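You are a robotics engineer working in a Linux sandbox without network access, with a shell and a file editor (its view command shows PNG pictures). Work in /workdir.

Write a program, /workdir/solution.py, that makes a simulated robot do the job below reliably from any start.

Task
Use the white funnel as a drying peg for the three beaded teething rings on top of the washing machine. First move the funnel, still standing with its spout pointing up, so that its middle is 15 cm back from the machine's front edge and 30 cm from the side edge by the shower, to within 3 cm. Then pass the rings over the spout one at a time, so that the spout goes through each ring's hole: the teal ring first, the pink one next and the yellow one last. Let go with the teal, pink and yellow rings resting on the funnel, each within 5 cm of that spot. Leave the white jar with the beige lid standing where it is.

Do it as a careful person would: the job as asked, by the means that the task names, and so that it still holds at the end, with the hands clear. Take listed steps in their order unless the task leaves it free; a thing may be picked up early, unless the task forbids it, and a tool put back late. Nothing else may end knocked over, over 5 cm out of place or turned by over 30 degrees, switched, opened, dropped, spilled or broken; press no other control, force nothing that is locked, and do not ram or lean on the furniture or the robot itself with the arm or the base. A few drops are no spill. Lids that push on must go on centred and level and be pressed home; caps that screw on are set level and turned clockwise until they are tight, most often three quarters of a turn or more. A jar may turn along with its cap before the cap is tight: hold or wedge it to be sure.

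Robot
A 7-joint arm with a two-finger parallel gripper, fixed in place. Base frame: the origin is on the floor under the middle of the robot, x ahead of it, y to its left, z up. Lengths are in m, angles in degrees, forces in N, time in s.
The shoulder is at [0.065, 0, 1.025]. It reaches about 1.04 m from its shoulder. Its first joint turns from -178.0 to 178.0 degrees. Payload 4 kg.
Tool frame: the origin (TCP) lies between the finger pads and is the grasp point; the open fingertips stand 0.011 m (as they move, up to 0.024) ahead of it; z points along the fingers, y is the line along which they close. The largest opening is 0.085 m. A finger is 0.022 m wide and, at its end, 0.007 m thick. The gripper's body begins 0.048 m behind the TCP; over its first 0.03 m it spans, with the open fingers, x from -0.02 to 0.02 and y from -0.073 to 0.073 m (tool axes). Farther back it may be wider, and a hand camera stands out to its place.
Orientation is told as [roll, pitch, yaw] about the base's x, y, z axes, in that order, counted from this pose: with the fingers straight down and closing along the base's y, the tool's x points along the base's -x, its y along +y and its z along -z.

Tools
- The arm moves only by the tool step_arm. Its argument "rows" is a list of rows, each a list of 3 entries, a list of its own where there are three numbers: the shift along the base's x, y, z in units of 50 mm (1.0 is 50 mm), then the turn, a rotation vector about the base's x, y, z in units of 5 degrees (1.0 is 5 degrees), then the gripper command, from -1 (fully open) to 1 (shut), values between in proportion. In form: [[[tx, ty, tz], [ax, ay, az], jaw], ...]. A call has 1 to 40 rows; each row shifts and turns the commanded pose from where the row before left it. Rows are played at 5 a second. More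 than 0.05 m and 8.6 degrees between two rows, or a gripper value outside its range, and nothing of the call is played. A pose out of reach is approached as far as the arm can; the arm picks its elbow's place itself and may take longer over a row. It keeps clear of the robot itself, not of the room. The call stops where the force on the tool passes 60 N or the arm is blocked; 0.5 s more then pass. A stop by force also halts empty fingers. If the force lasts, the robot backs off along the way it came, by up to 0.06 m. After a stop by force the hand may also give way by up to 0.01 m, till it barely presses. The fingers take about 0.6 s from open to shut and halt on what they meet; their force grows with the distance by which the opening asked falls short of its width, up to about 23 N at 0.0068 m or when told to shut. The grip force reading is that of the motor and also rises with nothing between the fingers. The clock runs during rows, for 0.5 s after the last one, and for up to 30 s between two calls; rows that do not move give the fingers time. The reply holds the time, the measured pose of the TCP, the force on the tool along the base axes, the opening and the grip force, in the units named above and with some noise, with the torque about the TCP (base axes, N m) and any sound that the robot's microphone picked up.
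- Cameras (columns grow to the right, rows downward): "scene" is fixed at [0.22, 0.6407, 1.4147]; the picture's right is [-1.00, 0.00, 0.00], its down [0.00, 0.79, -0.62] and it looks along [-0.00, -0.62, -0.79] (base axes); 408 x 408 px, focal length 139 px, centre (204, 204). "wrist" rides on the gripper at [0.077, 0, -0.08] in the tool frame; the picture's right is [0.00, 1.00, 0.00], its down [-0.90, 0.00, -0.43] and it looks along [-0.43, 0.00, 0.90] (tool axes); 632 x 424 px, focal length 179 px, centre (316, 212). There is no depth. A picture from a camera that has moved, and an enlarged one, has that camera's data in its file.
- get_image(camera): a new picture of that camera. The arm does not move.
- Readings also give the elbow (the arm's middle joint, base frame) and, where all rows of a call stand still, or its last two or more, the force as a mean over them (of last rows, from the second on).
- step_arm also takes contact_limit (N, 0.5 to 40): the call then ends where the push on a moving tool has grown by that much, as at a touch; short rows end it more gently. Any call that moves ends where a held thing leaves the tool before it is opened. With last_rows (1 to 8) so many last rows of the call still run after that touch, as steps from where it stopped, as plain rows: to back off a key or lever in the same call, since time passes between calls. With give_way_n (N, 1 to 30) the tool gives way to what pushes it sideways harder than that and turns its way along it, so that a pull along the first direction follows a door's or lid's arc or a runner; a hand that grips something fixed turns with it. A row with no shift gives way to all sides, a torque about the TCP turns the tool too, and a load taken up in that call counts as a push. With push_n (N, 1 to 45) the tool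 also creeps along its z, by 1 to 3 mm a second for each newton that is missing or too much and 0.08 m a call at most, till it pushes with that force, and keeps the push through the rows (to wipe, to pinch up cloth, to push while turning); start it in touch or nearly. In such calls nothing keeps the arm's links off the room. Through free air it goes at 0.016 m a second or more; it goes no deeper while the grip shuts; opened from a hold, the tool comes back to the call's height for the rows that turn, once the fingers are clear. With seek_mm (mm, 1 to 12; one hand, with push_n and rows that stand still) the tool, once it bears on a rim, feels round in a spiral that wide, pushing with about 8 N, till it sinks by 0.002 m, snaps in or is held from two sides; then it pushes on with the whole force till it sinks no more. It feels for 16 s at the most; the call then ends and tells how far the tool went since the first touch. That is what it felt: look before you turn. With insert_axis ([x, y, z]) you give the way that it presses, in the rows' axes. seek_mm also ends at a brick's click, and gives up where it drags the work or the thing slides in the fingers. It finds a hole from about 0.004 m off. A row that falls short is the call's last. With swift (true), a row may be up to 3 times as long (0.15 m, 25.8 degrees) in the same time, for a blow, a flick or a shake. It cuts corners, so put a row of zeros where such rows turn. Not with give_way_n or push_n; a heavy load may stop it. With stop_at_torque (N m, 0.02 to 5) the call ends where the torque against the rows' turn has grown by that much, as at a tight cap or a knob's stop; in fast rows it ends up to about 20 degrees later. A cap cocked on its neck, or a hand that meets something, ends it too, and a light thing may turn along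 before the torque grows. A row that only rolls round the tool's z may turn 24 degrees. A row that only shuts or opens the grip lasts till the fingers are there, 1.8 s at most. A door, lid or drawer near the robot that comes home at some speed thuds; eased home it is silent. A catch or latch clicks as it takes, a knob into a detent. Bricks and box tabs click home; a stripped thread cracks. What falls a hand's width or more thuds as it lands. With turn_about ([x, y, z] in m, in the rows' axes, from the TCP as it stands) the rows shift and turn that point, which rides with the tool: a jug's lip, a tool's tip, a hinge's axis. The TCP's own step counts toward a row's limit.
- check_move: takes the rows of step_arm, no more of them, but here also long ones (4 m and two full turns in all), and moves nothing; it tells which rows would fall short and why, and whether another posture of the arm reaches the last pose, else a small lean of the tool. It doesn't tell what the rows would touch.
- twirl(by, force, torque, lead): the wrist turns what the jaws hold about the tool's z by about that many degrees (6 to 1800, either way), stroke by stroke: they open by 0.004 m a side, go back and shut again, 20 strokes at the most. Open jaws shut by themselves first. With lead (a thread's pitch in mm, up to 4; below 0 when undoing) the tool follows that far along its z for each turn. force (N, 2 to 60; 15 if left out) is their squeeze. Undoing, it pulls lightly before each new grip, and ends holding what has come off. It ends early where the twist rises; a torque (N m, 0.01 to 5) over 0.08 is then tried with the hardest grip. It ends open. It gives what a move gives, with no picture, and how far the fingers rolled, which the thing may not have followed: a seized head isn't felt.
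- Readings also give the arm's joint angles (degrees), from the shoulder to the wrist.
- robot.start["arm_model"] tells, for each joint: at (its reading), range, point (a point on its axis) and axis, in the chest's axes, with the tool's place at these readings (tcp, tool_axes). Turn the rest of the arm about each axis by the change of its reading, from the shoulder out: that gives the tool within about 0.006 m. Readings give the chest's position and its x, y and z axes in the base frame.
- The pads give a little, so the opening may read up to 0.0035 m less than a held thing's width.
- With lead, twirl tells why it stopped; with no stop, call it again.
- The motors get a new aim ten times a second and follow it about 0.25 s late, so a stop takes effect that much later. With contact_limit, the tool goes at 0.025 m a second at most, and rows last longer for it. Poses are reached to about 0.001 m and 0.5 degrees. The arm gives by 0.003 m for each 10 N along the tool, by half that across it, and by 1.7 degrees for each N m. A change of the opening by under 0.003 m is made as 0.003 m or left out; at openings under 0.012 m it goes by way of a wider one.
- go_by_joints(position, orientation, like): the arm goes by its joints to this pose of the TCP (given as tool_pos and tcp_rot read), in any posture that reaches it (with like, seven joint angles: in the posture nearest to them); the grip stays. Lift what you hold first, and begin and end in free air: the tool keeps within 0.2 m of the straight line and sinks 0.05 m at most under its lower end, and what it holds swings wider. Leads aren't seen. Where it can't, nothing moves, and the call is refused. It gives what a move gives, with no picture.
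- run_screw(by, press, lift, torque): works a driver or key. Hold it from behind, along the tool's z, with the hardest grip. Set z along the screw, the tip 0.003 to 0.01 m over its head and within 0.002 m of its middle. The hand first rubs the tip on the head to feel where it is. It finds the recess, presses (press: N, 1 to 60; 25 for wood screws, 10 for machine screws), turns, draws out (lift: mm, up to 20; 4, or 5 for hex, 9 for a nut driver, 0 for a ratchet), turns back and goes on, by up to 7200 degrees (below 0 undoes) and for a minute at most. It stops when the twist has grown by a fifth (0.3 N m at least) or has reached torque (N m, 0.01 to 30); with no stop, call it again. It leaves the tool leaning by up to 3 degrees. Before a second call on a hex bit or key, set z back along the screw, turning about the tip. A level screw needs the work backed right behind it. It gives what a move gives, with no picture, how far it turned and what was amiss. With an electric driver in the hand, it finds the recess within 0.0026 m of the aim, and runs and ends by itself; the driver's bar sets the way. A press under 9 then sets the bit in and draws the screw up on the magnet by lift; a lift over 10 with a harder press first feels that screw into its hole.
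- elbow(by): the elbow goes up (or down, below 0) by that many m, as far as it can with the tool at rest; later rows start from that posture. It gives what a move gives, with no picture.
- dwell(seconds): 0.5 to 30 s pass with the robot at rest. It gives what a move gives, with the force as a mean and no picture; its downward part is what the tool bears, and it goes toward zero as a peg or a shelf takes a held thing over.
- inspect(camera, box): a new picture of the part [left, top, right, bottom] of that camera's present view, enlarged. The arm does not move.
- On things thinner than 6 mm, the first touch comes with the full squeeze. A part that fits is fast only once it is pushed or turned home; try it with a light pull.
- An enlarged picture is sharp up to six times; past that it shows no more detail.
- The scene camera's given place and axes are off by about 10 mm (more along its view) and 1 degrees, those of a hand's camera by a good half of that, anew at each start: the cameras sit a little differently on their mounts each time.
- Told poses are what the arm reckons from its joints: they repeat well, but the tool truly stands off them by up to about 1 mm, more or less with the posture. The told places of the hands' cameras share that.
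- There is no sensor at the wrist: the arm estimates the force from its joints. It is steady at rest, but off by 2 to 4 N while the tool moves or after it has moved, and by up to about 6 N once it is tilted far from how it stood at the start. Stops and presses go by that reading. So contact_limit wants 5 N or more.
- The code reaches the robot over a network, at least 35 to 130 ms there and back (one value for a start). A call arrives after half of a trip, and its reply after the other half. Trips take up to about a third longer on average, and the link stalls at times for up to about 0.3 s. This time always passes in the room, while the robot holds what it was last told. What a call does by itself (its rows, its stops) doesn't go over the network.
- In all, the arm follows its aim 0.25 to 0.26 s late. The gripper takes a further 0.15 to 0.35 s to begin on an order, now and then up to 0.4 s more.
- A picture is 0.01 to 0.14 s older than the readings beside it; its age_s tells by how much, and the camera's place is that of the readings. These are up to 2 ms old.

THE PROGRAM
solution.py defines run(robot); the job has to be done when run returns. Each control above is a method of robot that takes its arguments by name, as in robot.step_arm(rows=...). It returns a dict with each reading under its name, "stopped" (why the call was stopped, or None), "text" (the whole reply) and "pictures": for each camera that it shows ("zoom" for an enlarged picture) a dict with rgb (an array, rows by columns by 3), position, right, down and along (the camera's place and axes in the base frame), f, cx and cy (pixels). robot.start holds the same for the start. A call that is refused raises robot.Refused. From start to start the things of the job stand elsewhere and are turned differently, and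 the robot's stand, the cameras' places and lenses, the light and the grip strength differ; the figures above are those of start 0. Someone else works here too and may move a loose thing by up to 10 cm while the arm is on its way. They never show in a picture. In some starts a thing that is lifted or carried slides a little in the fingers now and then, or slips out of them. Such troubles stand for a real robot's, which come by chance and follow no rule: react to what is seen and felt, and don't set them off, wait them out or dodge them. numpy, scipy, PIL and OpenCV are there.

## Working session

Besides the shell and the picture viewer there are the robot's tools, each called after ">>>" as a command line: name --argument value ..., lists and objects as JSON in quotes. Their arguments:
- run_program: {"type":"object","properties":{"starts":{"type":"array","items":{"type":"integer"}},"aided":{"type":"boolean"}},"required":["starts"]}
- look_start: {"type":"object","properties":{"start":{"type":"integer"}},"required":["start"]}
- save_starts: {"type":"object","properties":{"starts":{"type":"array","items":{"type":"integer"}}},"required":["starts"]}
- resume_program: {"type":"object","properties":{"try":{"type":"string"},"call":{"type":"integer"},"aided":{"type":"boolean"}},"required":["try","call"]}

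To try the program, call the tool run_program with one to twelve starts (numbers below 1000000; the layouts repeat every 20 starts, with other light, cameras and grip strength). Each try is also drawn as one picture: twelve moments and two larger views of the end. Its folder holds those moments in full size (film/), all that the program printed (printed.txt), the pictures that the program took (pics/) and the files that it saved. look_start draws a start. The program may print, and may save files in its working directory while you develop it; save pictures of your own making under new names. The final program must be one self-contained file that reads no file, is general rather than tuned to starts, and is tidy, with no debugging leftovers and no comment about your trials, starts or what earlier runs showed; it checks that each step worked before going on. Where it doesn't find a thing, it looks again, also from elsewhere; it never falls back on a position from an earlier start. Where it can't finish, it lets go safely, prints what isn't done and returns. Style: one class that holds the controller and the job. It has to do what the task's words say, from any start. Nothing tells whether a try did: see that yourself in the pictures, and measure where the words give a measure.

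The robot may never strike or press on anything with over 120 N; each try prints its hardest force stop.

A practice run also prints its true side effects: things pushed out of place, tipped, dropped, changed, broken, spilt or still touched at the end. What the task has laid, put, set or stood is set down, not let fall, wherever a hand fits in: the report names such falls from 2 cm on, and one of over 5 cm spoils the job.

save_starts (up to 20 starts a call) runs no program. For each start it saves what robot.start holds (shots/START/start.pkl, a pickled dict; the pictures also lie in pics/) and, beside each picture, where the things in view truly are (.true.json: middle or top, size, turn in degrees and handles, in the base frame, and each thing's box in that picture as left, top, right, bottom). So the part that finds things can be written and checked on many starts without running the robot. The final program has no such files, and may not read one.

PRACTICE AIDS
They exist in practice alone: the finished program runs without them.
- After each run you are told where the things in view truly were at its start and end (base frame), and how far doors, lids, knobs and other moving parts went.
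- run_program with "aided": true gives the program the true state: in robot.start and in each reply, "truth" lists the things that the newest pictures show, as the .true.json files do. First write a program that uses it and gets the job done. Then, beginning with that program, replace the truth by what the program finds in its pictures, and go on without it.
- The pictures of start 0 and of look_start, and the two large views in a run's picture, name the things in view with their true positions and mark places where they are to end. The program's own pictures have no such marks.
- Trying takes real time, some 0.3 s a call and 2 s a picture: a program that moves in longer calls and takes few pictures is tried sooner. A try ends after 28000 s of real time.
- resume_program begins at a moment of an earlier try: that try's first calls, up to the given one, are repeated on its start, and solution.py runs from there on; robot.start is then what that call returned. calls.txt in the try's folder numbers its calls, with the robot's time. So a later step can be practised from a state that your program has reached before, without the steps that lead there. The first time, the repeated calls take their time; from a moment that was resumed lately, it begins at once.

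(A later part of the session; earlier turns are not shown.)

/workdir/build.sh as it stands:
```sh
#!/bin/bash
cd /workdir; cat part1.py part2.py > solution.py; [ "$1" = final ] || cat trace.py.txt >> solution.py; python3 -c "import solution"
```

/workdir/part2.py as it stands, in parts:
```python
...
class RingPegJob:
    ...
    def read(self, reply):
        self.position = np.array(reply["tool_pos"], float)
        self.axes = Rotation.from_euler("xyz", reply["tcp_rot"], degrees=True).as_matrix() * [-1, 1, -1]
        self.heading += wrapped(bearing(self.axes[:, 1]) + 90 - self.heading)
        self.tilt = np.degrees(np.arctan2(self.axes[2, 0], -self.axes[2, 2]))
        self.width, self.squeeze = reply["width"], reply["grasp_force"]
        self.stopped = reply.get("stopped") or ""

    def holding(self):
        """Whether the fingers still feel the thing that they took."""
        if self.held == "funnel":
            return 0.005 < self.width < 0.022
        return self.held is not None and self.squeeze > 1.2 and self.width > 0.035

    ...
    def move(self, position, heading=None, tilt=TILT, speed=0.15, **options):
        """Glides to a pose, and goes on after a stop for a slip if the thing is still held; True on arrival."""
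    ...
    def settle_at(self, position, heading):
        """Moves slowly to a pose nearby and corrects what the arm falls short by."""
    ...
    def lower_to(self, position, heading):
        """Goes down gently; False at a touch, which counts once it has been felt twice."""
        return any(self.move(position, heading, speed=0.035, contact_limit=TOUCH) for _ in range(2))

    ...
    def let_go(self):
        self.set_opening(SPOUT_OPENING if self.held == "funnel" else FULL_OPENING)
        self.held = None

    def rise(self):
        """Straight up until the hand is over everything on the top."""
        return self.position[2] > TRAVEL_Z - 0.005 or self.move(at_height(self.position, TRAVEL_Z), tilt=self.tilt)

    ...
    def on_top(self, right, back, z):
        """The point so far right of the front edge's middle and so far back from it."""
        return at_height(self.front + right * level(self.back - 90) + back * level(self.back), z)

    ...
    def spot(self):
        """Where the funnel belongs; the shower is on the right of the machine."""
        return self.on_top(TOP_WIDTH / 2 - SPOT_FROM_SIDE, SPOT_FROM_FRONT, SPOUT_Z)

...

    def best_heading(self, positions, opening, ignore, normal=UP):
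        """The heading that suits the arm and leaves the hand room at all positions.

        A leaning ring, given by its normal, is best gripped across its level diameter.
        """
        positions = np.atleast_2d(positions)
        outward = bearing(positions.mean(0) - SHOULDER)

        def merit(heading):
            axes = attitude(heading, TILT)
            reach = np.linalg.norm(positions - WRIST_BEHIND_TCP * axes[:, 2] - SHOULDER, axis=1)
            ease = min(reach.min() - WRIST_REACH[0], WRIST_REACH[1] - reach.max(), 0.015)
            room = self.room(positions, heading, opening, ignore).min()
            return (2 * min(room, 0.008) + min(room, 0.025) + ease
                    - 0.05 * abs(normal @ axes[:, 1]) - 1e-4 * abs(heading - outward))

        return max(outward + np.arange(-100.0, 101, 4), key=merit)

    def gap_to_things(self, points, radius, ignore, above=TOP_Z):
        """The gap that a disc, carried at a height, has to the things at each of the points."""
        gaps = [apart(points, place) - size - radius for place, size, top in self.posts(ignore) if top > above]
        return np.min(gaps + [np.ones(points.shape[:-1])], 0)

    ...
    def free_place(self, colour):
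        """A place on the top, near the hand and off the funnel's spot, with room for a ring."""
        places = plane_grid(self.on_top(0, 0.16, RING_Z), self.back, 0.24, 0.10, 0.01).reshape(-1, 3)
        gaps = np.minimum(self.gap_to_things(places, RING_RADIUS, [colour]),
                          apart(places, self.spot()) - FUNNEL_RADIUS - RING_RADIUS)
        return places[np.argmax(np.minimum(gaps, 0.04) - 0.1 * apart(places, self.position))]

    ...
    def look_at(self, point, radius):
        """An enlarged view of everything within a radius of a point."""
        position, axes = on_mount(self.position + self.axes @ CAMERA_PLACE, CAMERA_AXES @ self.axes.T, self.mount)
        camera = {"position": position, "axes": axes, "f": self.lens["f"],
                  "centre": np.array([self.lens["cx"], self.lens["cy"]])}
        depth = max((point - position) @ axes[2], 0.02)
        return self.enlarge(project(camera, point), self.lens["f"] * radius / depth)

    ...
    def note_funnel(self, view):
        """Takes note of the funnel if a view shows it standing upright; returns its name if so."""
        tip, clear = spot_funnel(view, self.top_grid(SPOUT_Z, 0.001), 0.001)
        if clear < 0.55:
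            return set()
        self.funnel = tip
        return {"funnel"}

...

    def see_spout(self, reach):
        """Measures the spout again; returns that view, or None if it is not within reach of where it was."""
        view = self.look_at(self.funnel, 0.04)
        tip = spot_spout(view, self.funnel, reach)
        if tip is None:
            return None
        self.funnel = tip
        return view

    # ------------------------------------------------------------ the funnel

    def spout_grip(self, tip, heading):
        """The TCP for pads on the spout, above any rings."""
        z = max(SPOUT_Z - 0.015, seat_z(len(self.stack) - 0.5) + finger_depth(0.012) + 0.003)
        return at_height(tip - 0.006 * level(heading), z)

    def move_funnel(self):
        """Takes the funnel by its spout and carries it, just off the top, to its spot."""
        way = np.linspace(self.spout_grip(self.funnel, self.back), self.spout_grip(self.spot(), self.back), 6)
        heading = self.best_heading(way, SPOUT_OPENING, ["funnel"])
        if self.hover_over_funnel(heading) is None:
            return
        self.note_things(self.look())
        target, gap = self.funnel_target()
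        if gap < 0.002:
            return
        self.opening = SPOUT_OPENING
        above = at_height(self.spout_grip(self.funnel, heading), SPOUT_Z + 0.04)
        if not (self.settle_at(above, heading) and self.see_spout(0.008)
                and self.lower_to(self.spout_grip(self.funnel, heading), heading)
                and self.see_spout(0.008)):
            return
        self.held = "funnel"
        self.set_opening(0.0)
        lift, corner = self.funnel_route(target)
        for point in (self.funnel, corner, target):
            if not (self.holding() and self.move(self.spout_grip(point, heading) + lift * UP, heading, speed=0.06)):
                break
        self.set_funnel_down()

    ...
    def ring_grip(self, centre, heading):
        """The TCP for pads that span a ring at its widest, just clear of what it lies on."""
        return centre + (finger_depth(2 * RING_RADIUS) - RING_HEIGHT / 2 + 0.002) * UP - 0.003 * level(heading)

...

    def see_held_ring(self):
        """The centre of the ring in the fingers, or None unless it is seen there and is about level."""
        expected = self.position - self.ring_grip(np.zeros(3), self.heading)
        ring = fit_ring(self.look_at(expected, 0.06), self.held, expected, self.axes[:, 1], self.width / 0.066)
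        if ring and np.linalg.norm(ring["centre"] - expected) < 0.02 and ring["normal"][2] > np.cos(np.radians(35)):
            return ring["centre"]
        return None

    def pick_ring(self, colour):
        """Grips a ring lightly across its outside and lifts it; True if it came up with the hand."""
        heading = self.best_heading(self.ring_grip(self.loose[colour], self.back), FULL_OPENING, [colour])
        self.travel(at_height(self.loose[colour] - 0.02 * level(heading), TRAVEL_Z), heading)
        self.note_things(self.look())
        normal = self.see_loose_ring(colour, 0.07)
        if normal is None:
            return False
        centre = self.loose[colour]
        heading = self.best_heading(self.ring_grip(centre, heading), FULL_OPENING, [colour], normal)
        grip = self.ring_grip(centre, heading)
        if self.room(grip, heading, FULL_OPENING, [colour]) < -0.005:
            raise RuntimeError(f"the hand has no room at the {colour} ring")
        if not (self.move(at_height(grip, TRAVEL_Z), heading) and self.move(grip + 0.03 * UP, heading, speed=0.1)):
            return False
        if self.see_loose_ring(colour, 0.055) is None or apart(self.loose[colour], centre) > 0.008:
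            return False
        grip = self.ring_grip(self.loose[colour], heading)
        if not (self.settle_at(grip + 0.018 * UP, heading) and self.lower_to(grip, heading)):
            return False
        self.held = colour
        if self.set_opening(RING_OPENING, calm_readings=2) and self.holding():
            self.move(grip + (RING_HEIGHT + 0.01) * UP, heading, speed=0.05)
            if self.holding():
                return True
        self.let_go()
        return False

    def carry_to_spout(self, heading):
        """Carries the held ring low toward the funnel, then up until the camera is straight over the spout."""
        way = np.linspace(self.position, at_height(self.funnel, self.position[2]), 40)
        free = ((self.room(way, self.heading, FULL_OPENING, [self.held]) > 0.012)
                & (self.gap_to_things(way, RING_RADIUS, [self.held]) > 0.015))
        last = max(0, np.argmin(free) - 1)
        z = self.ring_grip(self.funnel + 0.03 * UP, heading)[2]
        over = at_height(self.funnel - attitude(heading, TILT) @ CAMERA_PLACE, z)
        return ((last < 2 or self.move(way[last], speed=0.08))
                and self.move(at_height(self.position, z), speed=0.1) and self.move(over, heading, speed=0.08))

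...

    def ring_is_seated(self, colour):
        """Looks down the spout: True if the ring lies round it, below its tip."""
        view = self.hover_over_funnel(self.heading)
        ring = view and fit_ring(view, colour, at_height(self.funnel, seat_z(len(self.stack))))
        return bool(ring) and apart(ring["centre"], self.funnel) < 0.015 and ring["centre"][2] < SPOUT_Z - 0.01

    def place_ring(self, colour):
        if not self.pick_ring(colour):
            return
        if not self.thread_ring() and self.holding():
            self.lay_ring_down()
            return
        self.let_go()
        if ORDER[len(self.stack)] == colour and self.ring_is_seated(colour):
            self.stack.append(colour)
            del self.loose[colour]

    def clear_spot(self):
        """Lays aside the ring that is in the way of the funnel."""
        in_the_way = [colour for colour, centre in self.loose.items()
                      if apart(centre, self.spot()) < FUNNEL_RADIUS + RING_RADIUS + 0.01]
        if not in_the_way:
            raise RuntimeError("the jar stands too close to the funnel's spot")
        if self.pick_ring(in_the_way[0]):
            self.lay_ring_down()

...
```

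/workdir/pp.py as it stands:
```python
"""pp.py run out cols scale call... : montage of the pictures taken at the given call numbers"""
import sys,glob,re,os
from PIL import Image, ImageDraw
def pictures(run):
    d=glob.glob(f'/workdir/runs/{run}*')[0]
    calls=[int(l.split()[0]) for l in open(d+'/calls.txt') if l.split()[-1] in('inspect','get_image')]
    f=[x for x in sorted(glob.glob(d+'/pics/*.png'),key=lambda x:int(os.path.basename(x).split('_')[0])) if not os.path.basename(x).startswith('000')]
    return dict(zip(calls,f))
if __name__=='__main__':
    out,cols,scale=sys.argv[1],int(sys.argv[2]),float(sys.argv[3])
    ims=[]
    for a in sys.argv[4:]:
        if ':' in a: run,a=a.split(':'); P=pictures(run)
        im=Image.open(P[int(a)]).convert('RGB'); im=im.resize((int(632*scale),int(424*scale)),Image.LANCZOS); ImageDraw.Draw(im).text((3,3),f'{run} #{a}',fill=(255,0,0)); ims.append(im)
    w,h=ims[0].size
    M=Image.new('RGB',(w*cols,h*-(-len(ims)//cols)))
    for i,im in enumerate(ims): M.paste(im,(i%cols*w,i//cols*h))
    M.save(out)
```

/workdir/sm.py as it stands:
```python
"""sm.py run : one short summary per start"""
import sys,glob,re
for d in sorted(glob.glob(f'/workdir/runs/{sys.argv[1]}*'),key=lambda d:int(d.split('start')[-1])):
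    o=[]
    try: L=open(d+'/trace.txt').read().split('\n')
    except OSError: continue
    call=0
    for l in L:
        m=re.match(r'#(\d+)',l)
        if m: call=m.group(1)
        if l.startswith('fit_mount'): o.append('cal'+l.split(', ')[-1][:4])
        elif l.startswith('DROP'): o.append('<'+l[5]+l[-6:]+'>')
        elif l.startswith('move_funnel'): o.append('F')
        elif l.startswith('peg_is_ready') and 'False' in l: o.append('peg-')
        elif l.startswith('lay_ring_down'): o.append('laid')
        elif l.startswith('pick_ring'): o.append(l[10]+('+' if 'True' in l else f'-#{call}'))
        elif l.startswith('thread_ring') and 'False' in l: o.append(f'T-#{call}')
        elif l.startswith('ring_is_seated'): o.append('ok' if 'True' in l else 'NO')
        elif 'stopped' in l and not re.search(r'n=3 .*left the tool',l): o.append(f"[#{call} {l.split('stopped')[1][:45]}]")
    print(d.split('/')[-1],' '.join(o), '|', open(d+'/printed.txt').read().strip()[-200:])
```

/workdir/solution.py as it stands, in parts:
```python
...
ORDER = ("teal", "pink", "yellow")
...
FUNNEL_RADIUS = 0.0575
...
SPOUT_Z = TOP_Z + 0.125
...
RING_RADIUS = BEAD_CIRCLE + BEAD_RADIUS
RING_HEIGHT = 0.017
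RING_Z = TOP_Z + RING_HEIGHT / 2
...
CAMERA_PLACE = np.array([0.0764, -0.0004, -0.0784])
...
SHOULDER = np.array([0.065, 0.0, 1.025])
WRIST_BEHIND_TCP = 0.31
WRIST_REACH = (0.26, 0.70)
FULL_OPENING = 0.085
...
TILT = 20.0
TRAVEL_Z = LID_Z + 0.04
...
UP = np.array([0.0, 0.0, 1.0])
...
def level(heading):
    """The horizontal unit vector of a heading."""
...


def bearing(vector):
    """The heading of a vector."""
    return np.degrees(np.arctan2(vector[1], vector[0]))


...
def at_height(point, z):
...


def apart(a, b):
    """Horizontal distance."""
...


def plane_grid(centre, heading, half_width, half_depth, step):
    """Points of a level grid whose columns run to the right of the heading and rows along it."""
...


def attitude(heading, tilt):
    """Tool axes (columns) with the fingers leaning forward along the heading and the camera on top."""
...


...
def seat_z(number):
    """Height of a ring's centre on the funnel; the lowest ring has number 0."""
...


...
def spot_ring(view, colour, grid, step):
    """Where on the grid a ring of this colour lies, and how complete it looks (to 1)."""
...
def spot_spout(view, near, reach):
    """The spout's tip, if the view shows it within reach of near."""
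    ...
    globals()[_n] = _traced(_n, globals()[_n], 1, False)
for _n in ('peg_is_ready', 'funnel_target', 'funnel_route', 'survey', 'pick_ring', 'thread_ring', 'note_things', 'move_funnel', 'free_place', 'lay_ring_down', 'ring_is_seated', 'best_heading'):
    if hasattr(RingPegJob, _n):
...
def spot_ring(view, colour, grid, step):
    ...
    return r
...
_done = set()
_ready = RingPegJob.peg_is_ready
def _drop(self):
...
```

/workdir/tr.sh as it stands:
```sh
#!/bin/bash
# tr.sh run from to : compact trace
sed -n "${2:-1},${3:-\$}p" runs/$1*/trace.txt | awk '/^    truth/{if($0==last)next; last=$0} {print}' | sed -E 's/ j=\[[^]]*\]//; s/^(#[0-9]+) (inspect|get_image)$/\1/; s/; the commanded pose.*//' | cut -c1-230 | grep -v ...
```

```bash
cd /workdir && python3 sm.py 012 | cut -c1-250; t(){ n=$(grep -n "^#$2 " runs/$1/trace.txt | cut -d: -f1); m=$(grep -n "^#$3 " runs/$1/trace.txt | cut -d: -f1); echo "== $1"; ./tr.sh $1 $n $m | cut -c1-200; }; for s in 40 43; do n=$(grep -n "^DROP" runs/012_start$s/trace.txt | head -1 | cut -d: -f1); echo == $s; ./tr.sh 012_start$s $n $((n+62)) | grep -v "^best_head\|^note_things\|n=3 .*w=0.08" | sed -E 's/ teet\[[^]]*0.858\]\/0//g' | cut -c1-170; done
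```

```text
012_start40 cal1) F t+ <t 0.036> T-#50 NO t+ ok F F F F F F F F F F F F F F F F F F F F F | Stopped: too many tries came to nothing. Not in place: funnel, pink, yellow.
012_start41 cal1) F t+ <t 0.038> T-#47 NO | Stopped: not seen on the top: teal. Not in place: teal, pink, yellow.
012_start43 cal0.99 F t+ <t 0.047> T-#49 NO t+ [#74  in row 16: the held thing left the tool; the] laid | Stopped: not seen on the top: teal. Not in place: funnel, teal, pink, yellow.
012_start46 cal0.99 F t+ <t 0.050> T-#47 NO t+ [#69  in row 5: the held thing left the tool; the ] laid F t+ T-#116 NO t+ ok p+ <p 0.051> T-#177 NO | Stopped: not seen on the top: pink. Not in place: pink, yellow.
012_start52 cal0.94 F t+ <t 0.038> T-#47 NO | Stopped: not seen on the top: teal. Not in place: teal, pink, yellow.
012_start55 cal0.88 F t+ <t 0.047> T-#48 NO t+ ok p+ <p 0.020> T-#108 NO p+ ok y+ <y 0.043> T-#166 NO y+ ok | Done: the funnel is 11 mm from its spot and bears the rings in the order teal, pink, yellow.
== 40
DROP teal at 0.036
#48 t=66.9 n=3 [0.4677, 0.3367, 1.0175] [0.2, 19.9, -140.0] F[-0.7, 1.3, 0.0] w=0.0564 g=0.0  
#49 t=68.0 n=3 [0.4677, 0.3367, 1.0175] [0.2, 19.9, -140.0] F[-0.9, 1.3, -0.3] w=0.0564 g=0.1  
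    truth funn[0.509, 0.37, 0.912]/0 teet[0.461, 0.318, 0.874]/32
fit_ring(teal, [0.47, 0.3386, 1.0048], [0.6419, -0.7668, 0.0033], 0.8545) -> None
thread_ring() -> False
#53 t=72.8 n=2 [0.4677, 0.3373, 1.0373] [0.2, 19.9, -140.0] F[0.5, 1.3, -1.6] w=0.0852 g=0.0  
#54 t=73.8 n=2 [0.4625, 0.3311, 1.0467] [-0.3, 19.8, -140.1] F[1.5, 0.6, -1.3] w=0.0852 g=0.0  
spot_spout([0.4967, 0.3611, 0.975], 0.04) -> [0.5076, 0.3684, 0.975]
#56 t=74.8 n=2 [0.4727, 0.3401, 1.0466] [0.2, 20.2, -140.1] F[-0.1, 0.4, 0.1] w=0.0852 g=0.0  
spot_spout([0.5076, 0.3684, 0.975], 0.04) -> [0.5087, 0.3698, 0.975]
fit_ring(teal, [0.5087, 0.3698, 0.918]) -> None
ring_is_seated(teal) -> False
#58 t=76.9 n=7 [0.3905, 0.2546, 1.1802] [0.1, 20.1, -135.3] F[0.7, 1.4, -0.6] w=0.0852 g=0.0  
spot_funnel() -> ([0.5091, 0.3697, 0.975], 1.19)
survey() -> None
#60 t=79.1 n=7 [0.4428, 0.315, 1.0373] [-0.3, 19.9, -161.1] F[0.8, 0.7, 0.3] w=0.0852 g=0.1  
fit_ring(teal, [0.4592, 0.3178, 0.8585]) -> {centre=[0.4604, 0.318, 0.8765] normal=[-0.4433, -0.2905, 0.848] n=(293, 293) s=1}
#63 t=80.4 n=2 [0.4583, 0.3158, 1.0364] [0.2, 20.0, -157.3] F[-0.6, 1.3, -1.0] w=0.0852 g=0.0  
#64 t=82.3 n=7 [0.4575, 0.3173, 0.9174] [-0.2, 19.7, -157.0] F[-0.1, 1.0, -0.2] w=0.0852 g=0.1  
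fit_ring(teal, [0.4604, 0.318, 0.8745]) -> {centre=[0.461, 0.318, 0.876] normal=[-0.4433, -0.2925, 0.8473] n=(240, 240) s=1}
#67 t=85.2 n=4c [0.4583, 0.3174, 0.8863] [0.1, 20.3, -157.4] F[0.0, 1.5, 1.1] w=0.0852 g=0.1  
#68 t=87.4 n=3 [0.4582, 0.3178, 0.8869] [-0.2, 20.2, -157.4] F[0.5, 2.4, 0.8] w=0.0576 g=4.1  
#69 t=89.2 n=3 [0.4587, 0.317, 0.8863] [-0.3, 20.0, -157.5] F[0.4, 2.5, 1.5] w=0.0604 g=15.0  
#70 t=90.9 n=3 [0.4585, 0.3175, 0.8868] [0.0, 20.5, -157.4] F[0.4, 1.9, 0.2] w=0.0588 g=20.5  
#71 t=92.5 n=3 [0.4587, 0.3175, 0.8869] [0.2, 20.2, -157.3] F[-1.6, 0.9, 1.0] w=0.0668 g=14.4 stopped in row 3: the held thing left the tool
#72 t=94.7 n=3 [0.4585, 0.3179, 0.8869] [-0.1, 20.1, -157.4] F[-0.6, 2.2, 1.3] w=0.058 g=10.2  
#73 t=95.9 n=3 [0.4585, 0.3178, 0.8869] [-0.1, 20.1, -157.4] F[-0.7, 1.8, 1.2] w=0.058 g=9.8  
#74 t=97.0 n=3 [0.4585, 0.3178, 0.8868] [0.0, 20.2, -157.4] F[-0.8, 1.9, 0.9] w=0.058 g=10.3  
#75 t=98.4 n=4 [0.4589, 0.3165, 0.9135] [0.1, 19.9, -157.1] F[0.3, 1.0, -1.4] w=0.058 g=9.6  
pick_ring(teal) -> True
#76 t=100.4 n=7 [0.4585, 0.3163, 1.0181] [0.1, 20.0, -157.0] F[0.1, 1.5, 0.3] w=0.058 g=9.8  
#77 t=101.9 n=5 [0.4747, 0.3407, 1.0169] [0.1, 19.9, -140.2] F[-0.2, -0.5, 0.3] w=0.058 g=9.5  
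    truth funn[0.519, 0.378, 0.912]/0 teet[0.479, 0.344, 0.999]/19
spot_spout([0.5091, 0.3697, 0.975], 0.012) -> [0.5169, 0.3769, 0.975]
peg_is_ready() -> True
fit_ring(teal, [0.477, 0.3426, 1.0042], [0.6397, -0.7687, 0.0016], 0.8788) -> {centre=[0.479, 0.3446, 1.002] normal=[-0.2041, -0.2785, 0.9385] n=(239, 240) s=0.7884}
== 43
DROP teal at 0.047
#47 t=66.7 n=3 [0.46, 0.3259, 1.0175] [0.1, 19.8, -140.8] F[1.4, 0.5, -0.2] w=0.0564 g=0.0  
#48 t=67.9 n=3 [0.46, 0.3259, 1.0175] [0.1, 19.8, -140.8] F[1.4, 0.4, -0.1] w=0.0564 g=0.1  
    truth funn[0.513, 0.379, 0.912]/0 teet[0.508, 0.315, 0.877]/39
fit_ring(teal, [0.4623, 0.3278, 1.0048], [0.6316, -0.7753, 0.0016], 0.8545) -> None
thread_ring() -> False
#52 t=72.8 n=2 [0.4603, 0.3262, 1.037] [0.1, 19.8, -140.8] F[0.6, 0.1, -0.4] w=0.0852 g=0.0  
#53 t=73.8 n=2 [0.4627, 0.3278, 1.0468] [0.1, 19.8, -140.8] F[1.2, -0.4, -0.9] w=0.0852 g=0.0  
spot_spout([0.4976, 0.3566, 0.975], 0.04) -> [0.5121, 0.376, 0.975]
#55 t=75.0 n=2 [0.4777, 0.3472, 1.0469] [-0.4, 19.9, -140.9] F[0.6, -0.1, -1.2] w=0.0852 g=0.1  
spot_spout([0.5121, 0.376, 0.975], 0.04) -> [0.5129, 0.3779, 0.975]
fit_ring(teal, [0.5129, 0.3779, 0.918]) -> None
ring_is_seated(teal) -> False
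#57 t=77.4 n=8 [0.3903, 0.2514, 1.1806] [0.1, 20.5, -135.5] F[1.0, -1.5, -2.4] w=0.0852 g=0.1  
spot_funnel() -> ([0.5121, 0.3781, 0.975], 1.102)
survey() -> None
funnel_target() -> ([0.4922, 0.3712, 0.975], -0.0368)
#59 t=79.9 n=8 [0.5009, 0.2995, 1.0359] [0.2, 19.8, -120.3] F[0.9, -0.2, -0.8] w=0.0852 g=0.0  
fit_ring(teal, [0.5053, 0.3138, 0.8585]) -> {centre=[0.5075, 0.3147, 0.879] normal=[0.0124, -0.6319, 0.7749] n=(289, 289) s=1}
#62 t=83.2 n=11 [0.5085, 0.3121, 1.0372] [-0.3, 20.1, -73.0] F[1.5, -0.7, -0.6] w=0.0852 g=0.2  
#63 t=85.2 n=7 [0.5084, 0.3113, 0.9201] [0.2, 20.1, -72.7] F[1.4, -0.7, -1.8] w=0.0852 g=0.1  
fit_ring(teal, [0.5075, 0.3147, 0.877]) -> {centre=[0.5077, 0.3153, 0.879] normal=[0.0154, -0.6353, 0.7721] n=(259, 259) s=1}
#66 t=88.4 n=4c [0.509, 0.3126, 0.8892] [-0.2, 19.8, -72.5] F[0.9, -0.7, -0.5] w=0.0852 g=0.0  
#67 t=90.1 n=3 [0.5088, 0.3123, 0.8894] [-0.2, 19.7, -72.6] F[1.5, -0.2, -1.3] w=0.0585 g=5.2  
#68 t=91.3 n=3 [0.5088, 0.3124, 0.8895] [-0.2, 19.7, -72.6] F[1.6, -0.2, -1.2] w=0.0585 g=5.2  
#69 t=92.5 n=3 [0.5088, 0.3124, 0.8895] [-0.2, 19.7, -72.6] F[1.5, -0.2, -1.2] w=0.0585 g=4.7  
#70 t=93.9 n=4 [0.5086, 0.3122, 0.9168] [-0.2, 19.7, -72.5] F[1.6, -1.2, -2.3] w=0.0585 g=5.3  
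pick_ring(teal) -> True
#71 t=95.8 n=6 [0.5083, 0.312, 1.037] [0.0, 19.7, -72.6] F[0.8, -0.2, -2.3] w=0.0585 g=5.1  
    truth funn[0.517, 0.407, 0.912]/0 teet[0.509, 0.314, 1.019]/24
spot_funnel() -> ([0.5158, 0.4071, 0.975], 1.325)
free_place(teal) -> [0.504, 0.2226, 0.8585]
#74 t=99.8 n=18 [0.5014, 0.2242, 1.0373] [0.0, 20.2, -151.3] F[0.5, 0.4, 0.1] w=0.0564 g=0.0 stopped in row 16: the held thing left the tool
#75 t=101.1 n=3 [0.5016, 0.2245, 1.0373] [0.1, 20.2, -151.3] F[0.5, 0.5, 0.2] w=0.0564 g=0.0  ['heard: thud, thud']
```

```bash
cd /workdir && n=$(wc -l < runs/012_start40/trace.txt); ./tr.sh 012_start40 $((n-22)) $n | sed -E 's/ teet\[[^]]*0.858\]\/0//g' | cut -c1-170; echo; n=$(grep -n "^#64 " runs/012_start46/trace.txt | cut -d: -f1); ./tr.sh 012_start46 $n $((n+14)) | cut -c1-170;  n=$(grep -n "^#112 " runs/012_start46/trace.txt | cut -d: -f1); ./tr.sh 012_start46 $((n-4)) $((n+14)) | cut -c1-170; c=$(grep inspect runs/012_start40/calls.txt | tail -2 | head -1 | cut -d' ' -f1); c2=$(grep inspect runs/012_start40/calls.txt | tail -3 | head -1 | cut -d' ' -f1); python3 pp.py v/a.png 2 0.8 012_start40:$c $c2 65 012_start43:64
```

```text
#255 t=276.3 n=2 [0.5121, 0.3763, 1.0373] [0.1, 20.1, -139.8] F[0.1, 0.7, -0.1] w=0.0452 g=0.0  
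#256 t=278.7 n=9 [0.3903, 0.255, 1.1802] [-0.3, 20.0, -136.0] F[-0.7, 0.6, -0.8] w=0.0852 g=0.0  
    truth funn[0.518, 0.38, 0.912]/0 teet[0.515, 0.377, 0.919]/12
spot_funnel() -> ([0.5177, 0.381, 0.975], 0.9932)
note_things() -> {'jar', 'pink', 'yellow'}
survey() -> None
funnel_target() -> ([0.497, 0.3606, 0.975], 0.02992)
best_heading() -> 39.92
#258 t=281.1 n=8 [0.4833, 0.3519, 1.0469] [0.2, 20.0, -139.7] F[-0.9, 0.1, 0.7] w=0.0852 g=0.0  
spot_spout([0.5177, 0.381, 0.975], 0.04) -> [0.5172, 0.3803, 0.975]
note_things() -> {'jar', 'pink', 'yellow'}
funnel_target() -> ([0.497, 0.3606, 0.975], 0.02992)
#261 t=283.0 n=6 [0.5125, 0.3764, 1.0148] [0.2, 19.9, -140.2] F[-0.9, -0.8, 0.3] w=0.0452 g=0.0  
spot_spout([0.5172, 0.3803, 0.975], 0.008) -> None
move_funnel() -> None
#263 t=284.1 n=2 [0.5125, 0.376, 1.0372] [-0.3, 19.8, -140.4] F[-1.4, 1.1, -1.2] w=0.0452 g=0.0  

#64 t=87.9 n=4c [0.3687, 0.3123, 0.8952] [-0.1, 20.0, -138.3] F[1.1, 1.3, -0.4] w=0.0848 g=0.1  
#65 t=89.5 n=3 [0.3688, 0.3122, 0.896] [-0.1, 20.1, -138.3] F[0.3, 0.9, 2.9] w=0.0572 g=3.5  
#66 t=90.7 n=3 [0.3688, 0.3122, 0.896] [-0.1, 20.1, -138.2] F[0.2, 0.9, 3.0] w=0.0572 g=3.5  
#67 t=92.0 n=3 [0.3688, 0.3122, 0.896] [-0.1, 20.1, -138.2] F[0.3, 1.0, 3.0] w=0.0572 g=2.7  
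#68 t=94.0 n=4 [0.3687, 0.3114, 0.9225] [-0.1, 20.0, -138.7] F[0.5, 1.1, -1.2] w=0.0568 g=2.9  
pick_ring(teal) -> True
#69 t=95.6 n=5 [0.369, 0.3118, 1.0373] [-0.1, 20.1, -138.7] F[1.1, 1.3, 0.3] w=0.0564 g=2.5 stopped in row 5: the held thing left the tool
#70 t=96.8 n=3 [0.3691, 0.3118, 1.0372] [-0.1, 20.0, -138.7] F[1.1, 1.4, 0.4] w=0.0564 g=2.6  
#71 t=97.8 n=2 [0.3691, 0.3118, 1.0372] [-0.1, 20.0, -138.7] F[1.0, 1.3, 0.3] w=0.0564 g=2.7  
    truth funn[0.413, 0.346, 0.912]/0 teet[0.371, 0.313, 1.023]/48 teet[0.35, 0.559, 0.858]/0 teet[0.264, 0.372, 0.858]/0
note_things() -> {'yellow', 'pink', 'jar'}
spot_funnel() -> ([0.4132, 0.3453, 0.975], 1.423)
#108 t=144.1 n=2 [0.4011, 0.1932, 0.8895] [0.2, 20.1, -150.3] F[-0.1, 0.6, 0.7] w=0.0852 g=0.0  
#109 t=145.1 n=2 [0.4008, 0.1915, 0.8895] [0.2, 20.1, -150.3] F[0.1, 0.1, 0.6] w=0.0852 g=0.1  
#110 t=146.7 n=4c [0.4008, 0.1928, 0.8706] [-0.3, 19.5, -150.5] F[0.4, 1.5, 1.8] w=0.0852 g=0.1  
#111 t=148.5 n=3 [0.4009, 0.192, 0.8719] [-0.2, 19.5, -150.5] F[0.3, 1.3, 3.4] w=0.0576 g=3.3  
#112 t=149.8 n=3 [0.4009, 0.192, 0.8719] [-0.2, 19.5, -150.5] F[0.3, 1.3, 3.5] w=0.0576 g=3.0  
#113 t=151.0 n=3 [0.4009, 0.192, 0.8719] [-0.2, 19.5, -150.5] F[0.4, 1.4, 3.3] w=0.0576 g=3.2  
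#114 t=153.1 n=4 [0.4011, 0.1927, 0.8976] [-0.3, 20.0, -150.0] F[0.3, -0.7, -1.0] w=0.05 g=10.0  
pick_ring(teal) -> True
best_heading() -> 44.76
#115 t=153.8 n=3 [0.4008, 0.2018, 0.8969] [0.2, 20.1, -149.8] F[0.7, 0.9, 0.5] w=0.0576 g=0.1 stopped in row 1: the held thing left the tool
#116 t=155.0 n=3 [0.4007, 0.2014, 0.8969] [0.2, 20.1, -149.9] F[0.4, 0.3, 1.0] w=0.0576 g=0.1  
thread_ring() -> False
#117 t=156.7 n=3 [0.4007, 0.2014, 0.8969] [0.2, 20.1, -149.9] F[0.4, 0.3, 0.8] w=0.0852 g=0.0  
#118 t=157.9 n=3 [0.4007, 0.2014, 0.8969] [0.2, 20.1, -149.9] F[0.4, 0.3, 0.8] w=0.0852 g=0.0  
#119 t=159.7 n=6 [0.4006, 0.202, 1.037] [0.2, 20.1, -149.9] F[0.9, 0.1, 0.9] w=0.0852 g=0.0  
#120 t=161.5 n=5 [0.3541, 0.3021, 1.047] [0.1, 20.1, -149.9] F[1.2, 1.0, 0.5] w=0.0852 g=0.1  
    truth funn[0.392, 0.324, 0.912]/0 teet[0.405, 0.197, 0.858]/0 teet[0.35, 0.559, 0.858]/0 teet[0.264, 0.372, 0.858]/0
spot_spout([0.3926, 0.3249, 0.975], 0.04) -> [0.3923, 0.3248, 0.975]
```

View /workdir/v/a.png

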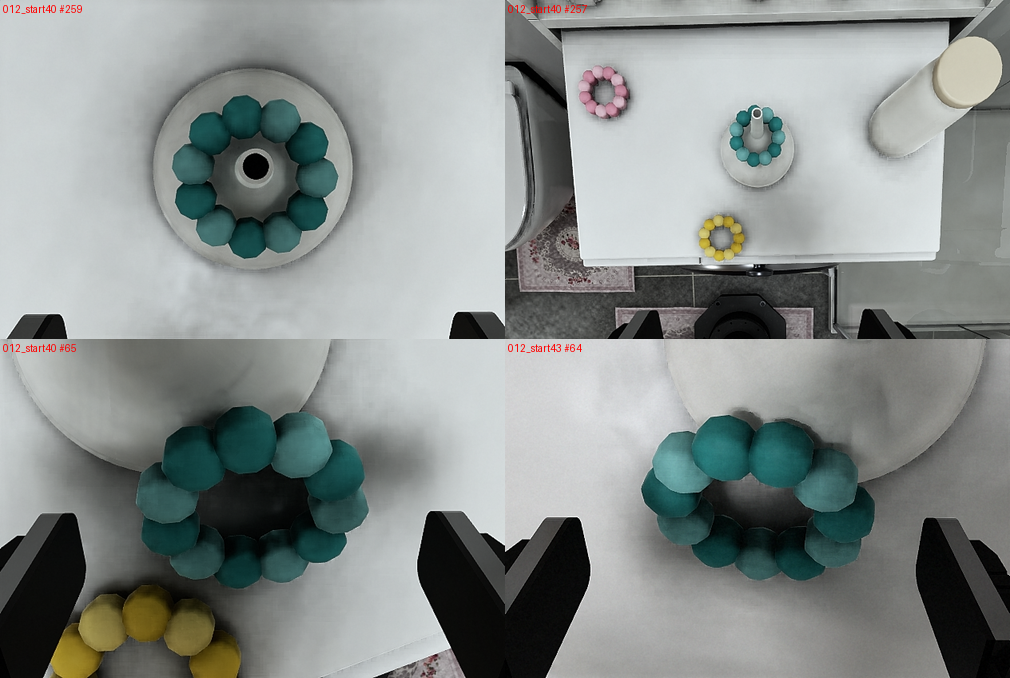

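```bash
cd /workdir && export OMP_NUM_THREADS=1 OPENBLAS_NUM_THREADS=1 && cp part2.py part2_v2.py && python3 - <<'EOF'
s=open('part2.py').read()
def rep(a,b,n=1):
    global s
    assert s.count(a)==n,(s.count(a),a)
    s=s.replace(a,b)
def between(a,b,new):
    global s
    i=s.index(a); j=s.index(b,i) if b else len(s)
    s=s[:i]+new+s[j:]
between('    def best_heading(','    def gap_to_things','''    def best_heading(self, positions, opening, ignore, liked=None, normal=UP):
        """The heading that suits the arm, leaves the hand room at all positions and is near the liked one.

        A leaning ring, given by its normal, is best gripped across its level diameter.
        """
        positions = np.atleast_2d(positions)
        outward = bearing(positions.mean(0) - SHOULDER)
        liked = outward if liked is None else liked

        def merit(heading):
            axes = attitude(heading, TILT)
            reach = np.linalg.norm(positions - WRIST_BEHIND_TCP * axes[:, 2] - SHOULDER, axis=1)
            ease = min(reach.min() - WRIST_REACH[0], WRIST_REACH[1] - reach.max(), 0.015)
            room = self.room(positions, heading, opening, ignore).min()
            return (2 * min(room, 0.008) + min(room, 0.025) + ease
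                    - 0.05 * abs(normal @ axes[:, 1]) - 1e-4 * abs(heading - liked))

        return max(outward + np.arange(-112.0, 113, 4), key=merit)

''')
rep('[colour], normal)','[colour], normal=normal)')
rep('''        """A place on the top, near the hand and off the funnel's spot, with room for a ring."""
        places = plane_grid(self.on_top(0, 0.16, RING_Z), self.back, 0.24, 0.10, 0.01).reshape(-1, 3)''',
'''        """A place with room for a ring, near the hand, well inside the edges and off the funnel's spot."""
        places = plane_grid(self.on_top(0, 0.17, RING_Z), self.back, 0.21, 0.07, 0.01).reshape(-1, 3)''')
between('    def see_spout','    # ------------------------------------------------------------ the funnel','''    def see_spout(self, reach):
        """Measures the spout's tip again; False if it is not within reach of where it was."""
        tip = spot_spout(self.look_at(self.funnel, 0.04), self.funnel, reach)
        if tip is not None:
            self.funnel = tip
        return tip is not None

    def see_top_ring(self):
        """Whether the uppermost ring still lies where the funnel was."""
        seat = at_height(self.funnel, seat_z(len(self.stack) - 1))
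        grid = plane_grid(seat, 0, 0.07, 0.07, 0.001)
        centre, clear = spot_ring(self.look_at(seat, 0.06), self.stack[-1], grid, 0.001)
        return clear > 0.25 and apart(centre, seat) < 0.015

    def funnel_is_there(self):
        """A check from close by, where rings behind the spout's tip make it hard to see."""
        return self.see_top_ring() if self.stack else self.see_spout(0.008)

''')
rep('self.settle_at(above, heading) and self.see_spout(0.008)','self.settle_at(above, heading) and self.funnel_is_there()')
rep('''                and self.see_spout(0.008)):''','''                and self.funnel_is_there()):''')
rep('''    def see_held_ring(self):
        """The centre of the ring in the fingers, or None unless it is seen there and is about level."""''','''    def see_held_ring(self, most_lean):
        """The centre of the ring in the fingers, or None unless it is seen there and is level enough."""''')
rep('''        if ring and np.linalg.norm(ring["centre"] - expected) < 0.02 and ring["normal"][2] > np.cos(np.radians(35)):
            return ring["centre"]
        return None
''','''        if ring is None or np.linalg.norm(ring["centre"] - expected) > 0.02:
            return None
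        return ring["centre"] if ring["normal"][2] > np.cos(np.radians(most_lean)) else None
''')
rep('(RING_HEIGHT + 0.01) * UP','(RING_HEIGHT + 0.014) * UP')
between('    def carry_to_spout','    def ring_is_seated','''    def carry_ring(self, place, heading):
        """Takes the held ring over a place, no higher than the things on the way demand."""
        headings = np.linspace(self.heading, heading, 16)
        for z in np.arange(self.position[2], max(self.position[2], TRAVEL_Z) + 0.01, 0.015):
            way = np.linspace(at_height(self.position, z), at_height(place, z), 16)
            rooms = [self.room(point, turn, self.width, [self.held]) for point, turn in zip(way, headings)]
            gaps = np.minimum(rooms, self.gap_to_things(way, RING_RADIUS, [self.held], z - 0.028))
            if gaps.min() >= min(0.008, gaps[0] - 0.001):
                break
        return ((z == self.position[2] or self.move(way[0], speed=0.1))
                and self.move(way[-1], heading, speed=0.1))

    def bring_to_spout(self):
        """Carries the held ring to the funnel and up, until the camera beside it looks down the spout.

        It comes from the left and stays low for long, so that it would not fall off the top if it slipped.
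        """
        grip = self.ring_grip(at_height(self.funnel, seat_z(len(self.stack))), self.back)
        heading = self.best_heading(grip, FULL_OPENING, ["funnel", self.held], liked=self.back - 100)
        beside = self.funnel - (FUNNEL_RADIUS + RING_RADIUS + 0.02) * level(heading)
        z = self.ring_grip(self.funnel + 0.028 * UP, heading)[2]
        if apart(self.position, self.funnel) > RING_RADIUS and not self.carry_ring(beside, heading):
            return False
        return (self.move(at_height(self.position, z))
                and self.move(at_height(self.funnel - attitude(heading, TILT) @ CAMERA_PLACE, z), heading, speed=0.1))

    def thread_ring(self):
        """Passes the held ring over the spout and lowers it to its seat; False if it cannot go on."""
        if not (self.bring_to_spout() and self.see_spout(0.012)):
            return False
        if self.stack and not self.see_top_ring():
            self.stack.pop()
            return False
        heading = self.heading
        for _ in range(8):
            centre = self.see_held_ring(most_lean=35)
            if centre is None:
                return False
            centred = self.position + at_height(self.funnel - centre, 0)
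            if centre[2] < SPOUT_Z - 0.006 and apart(centre, self.funnel) < 0.012:
                self.lower_to(centred + (seat_z(len(self.stack)) + 0.008 - centre[2]) * UP, heading)
                return True
            if centre[2] < SPOUT_Z + 0.018:
                self.move(self.position + (SPOUT_Z + 0.028 - centre[2]) * UP, heading, speed=0.06)
            elif apart(centre, self.funnel) > 0.004:
                self.move(centred, heading, speed=0.08)
            else:
                self.lower_to(centred + (SPOUT_Z - 0.012 - centre[2]) * UP, heading)
        return False

    def lay_ring_down(self):
        """Takes the ring, if it is still in the fingers, down to a free place on the top and lets go."""
        if self.holding() and (self.position[2] > SPOUT_Z or apart(self.position, self.funnel) < RING_RADIUS):
            self.rise()
            self.note_funnel(self.look_at(self.funnel - 0.1 * UP, 0.18))
        for _ in range(3):
            if not self.holding():
                break
            place = self.free_place(self.held)
            heading = self.best_heading(self.ring_grip(place, self.back), FULL_OPENING, [self.held], self.heading)
            grip = self.ring_grip(place, heading) + 0.003 * UP
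            if self.carry_ring(grip, heading) and self.move(grip + 0.03 * UP, heading, speed=0.1):
                self.lower_to(grip, heading)
                break
        self.let_go()

''')
between('    def place_ring','    def clear_spot','''    def place_ring(self, colour):
        """One try at getting a ring onto the funnel. A ring that sits badly in the fingers is laid down again."""
        if not self.pick_ring(colour):
            return
        threaded = self.see_held_ring(most_lean=20) is not None and self.thread_ring()
        if self.holding() and not threaded:
            self.lay_ring_down()
            return
        self.let_go()
        if ORDER[len(self.stack)] == colour and self.ring_is_seated(colour):
            self.stack.append(colour)
            del self.loose[colour]

''')
open('part2.py','w').write(s)
s=open('trace.py.txt').read()
rep("'peg_is_ready', 'funnel_target'","'see_top_ring', 'carry_ring', 'funnel_target'")
open('trace.py.txt','w').write(s)
s=open('sm.py').read()
rep("peg_is_ready","see_top_ring")
open('sm.py','w').write(s)
s=open('inject.py.txt').read()
rep("RingPegJob.peg_is_ready","RingPegJob.bring_to_spout",2)
open('inject.py.txt','w').write(s)
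EOF
./build.sh && cat inject.py.txt >> solution.py && python3 -c "import solution"
```

```text
(no output)
```

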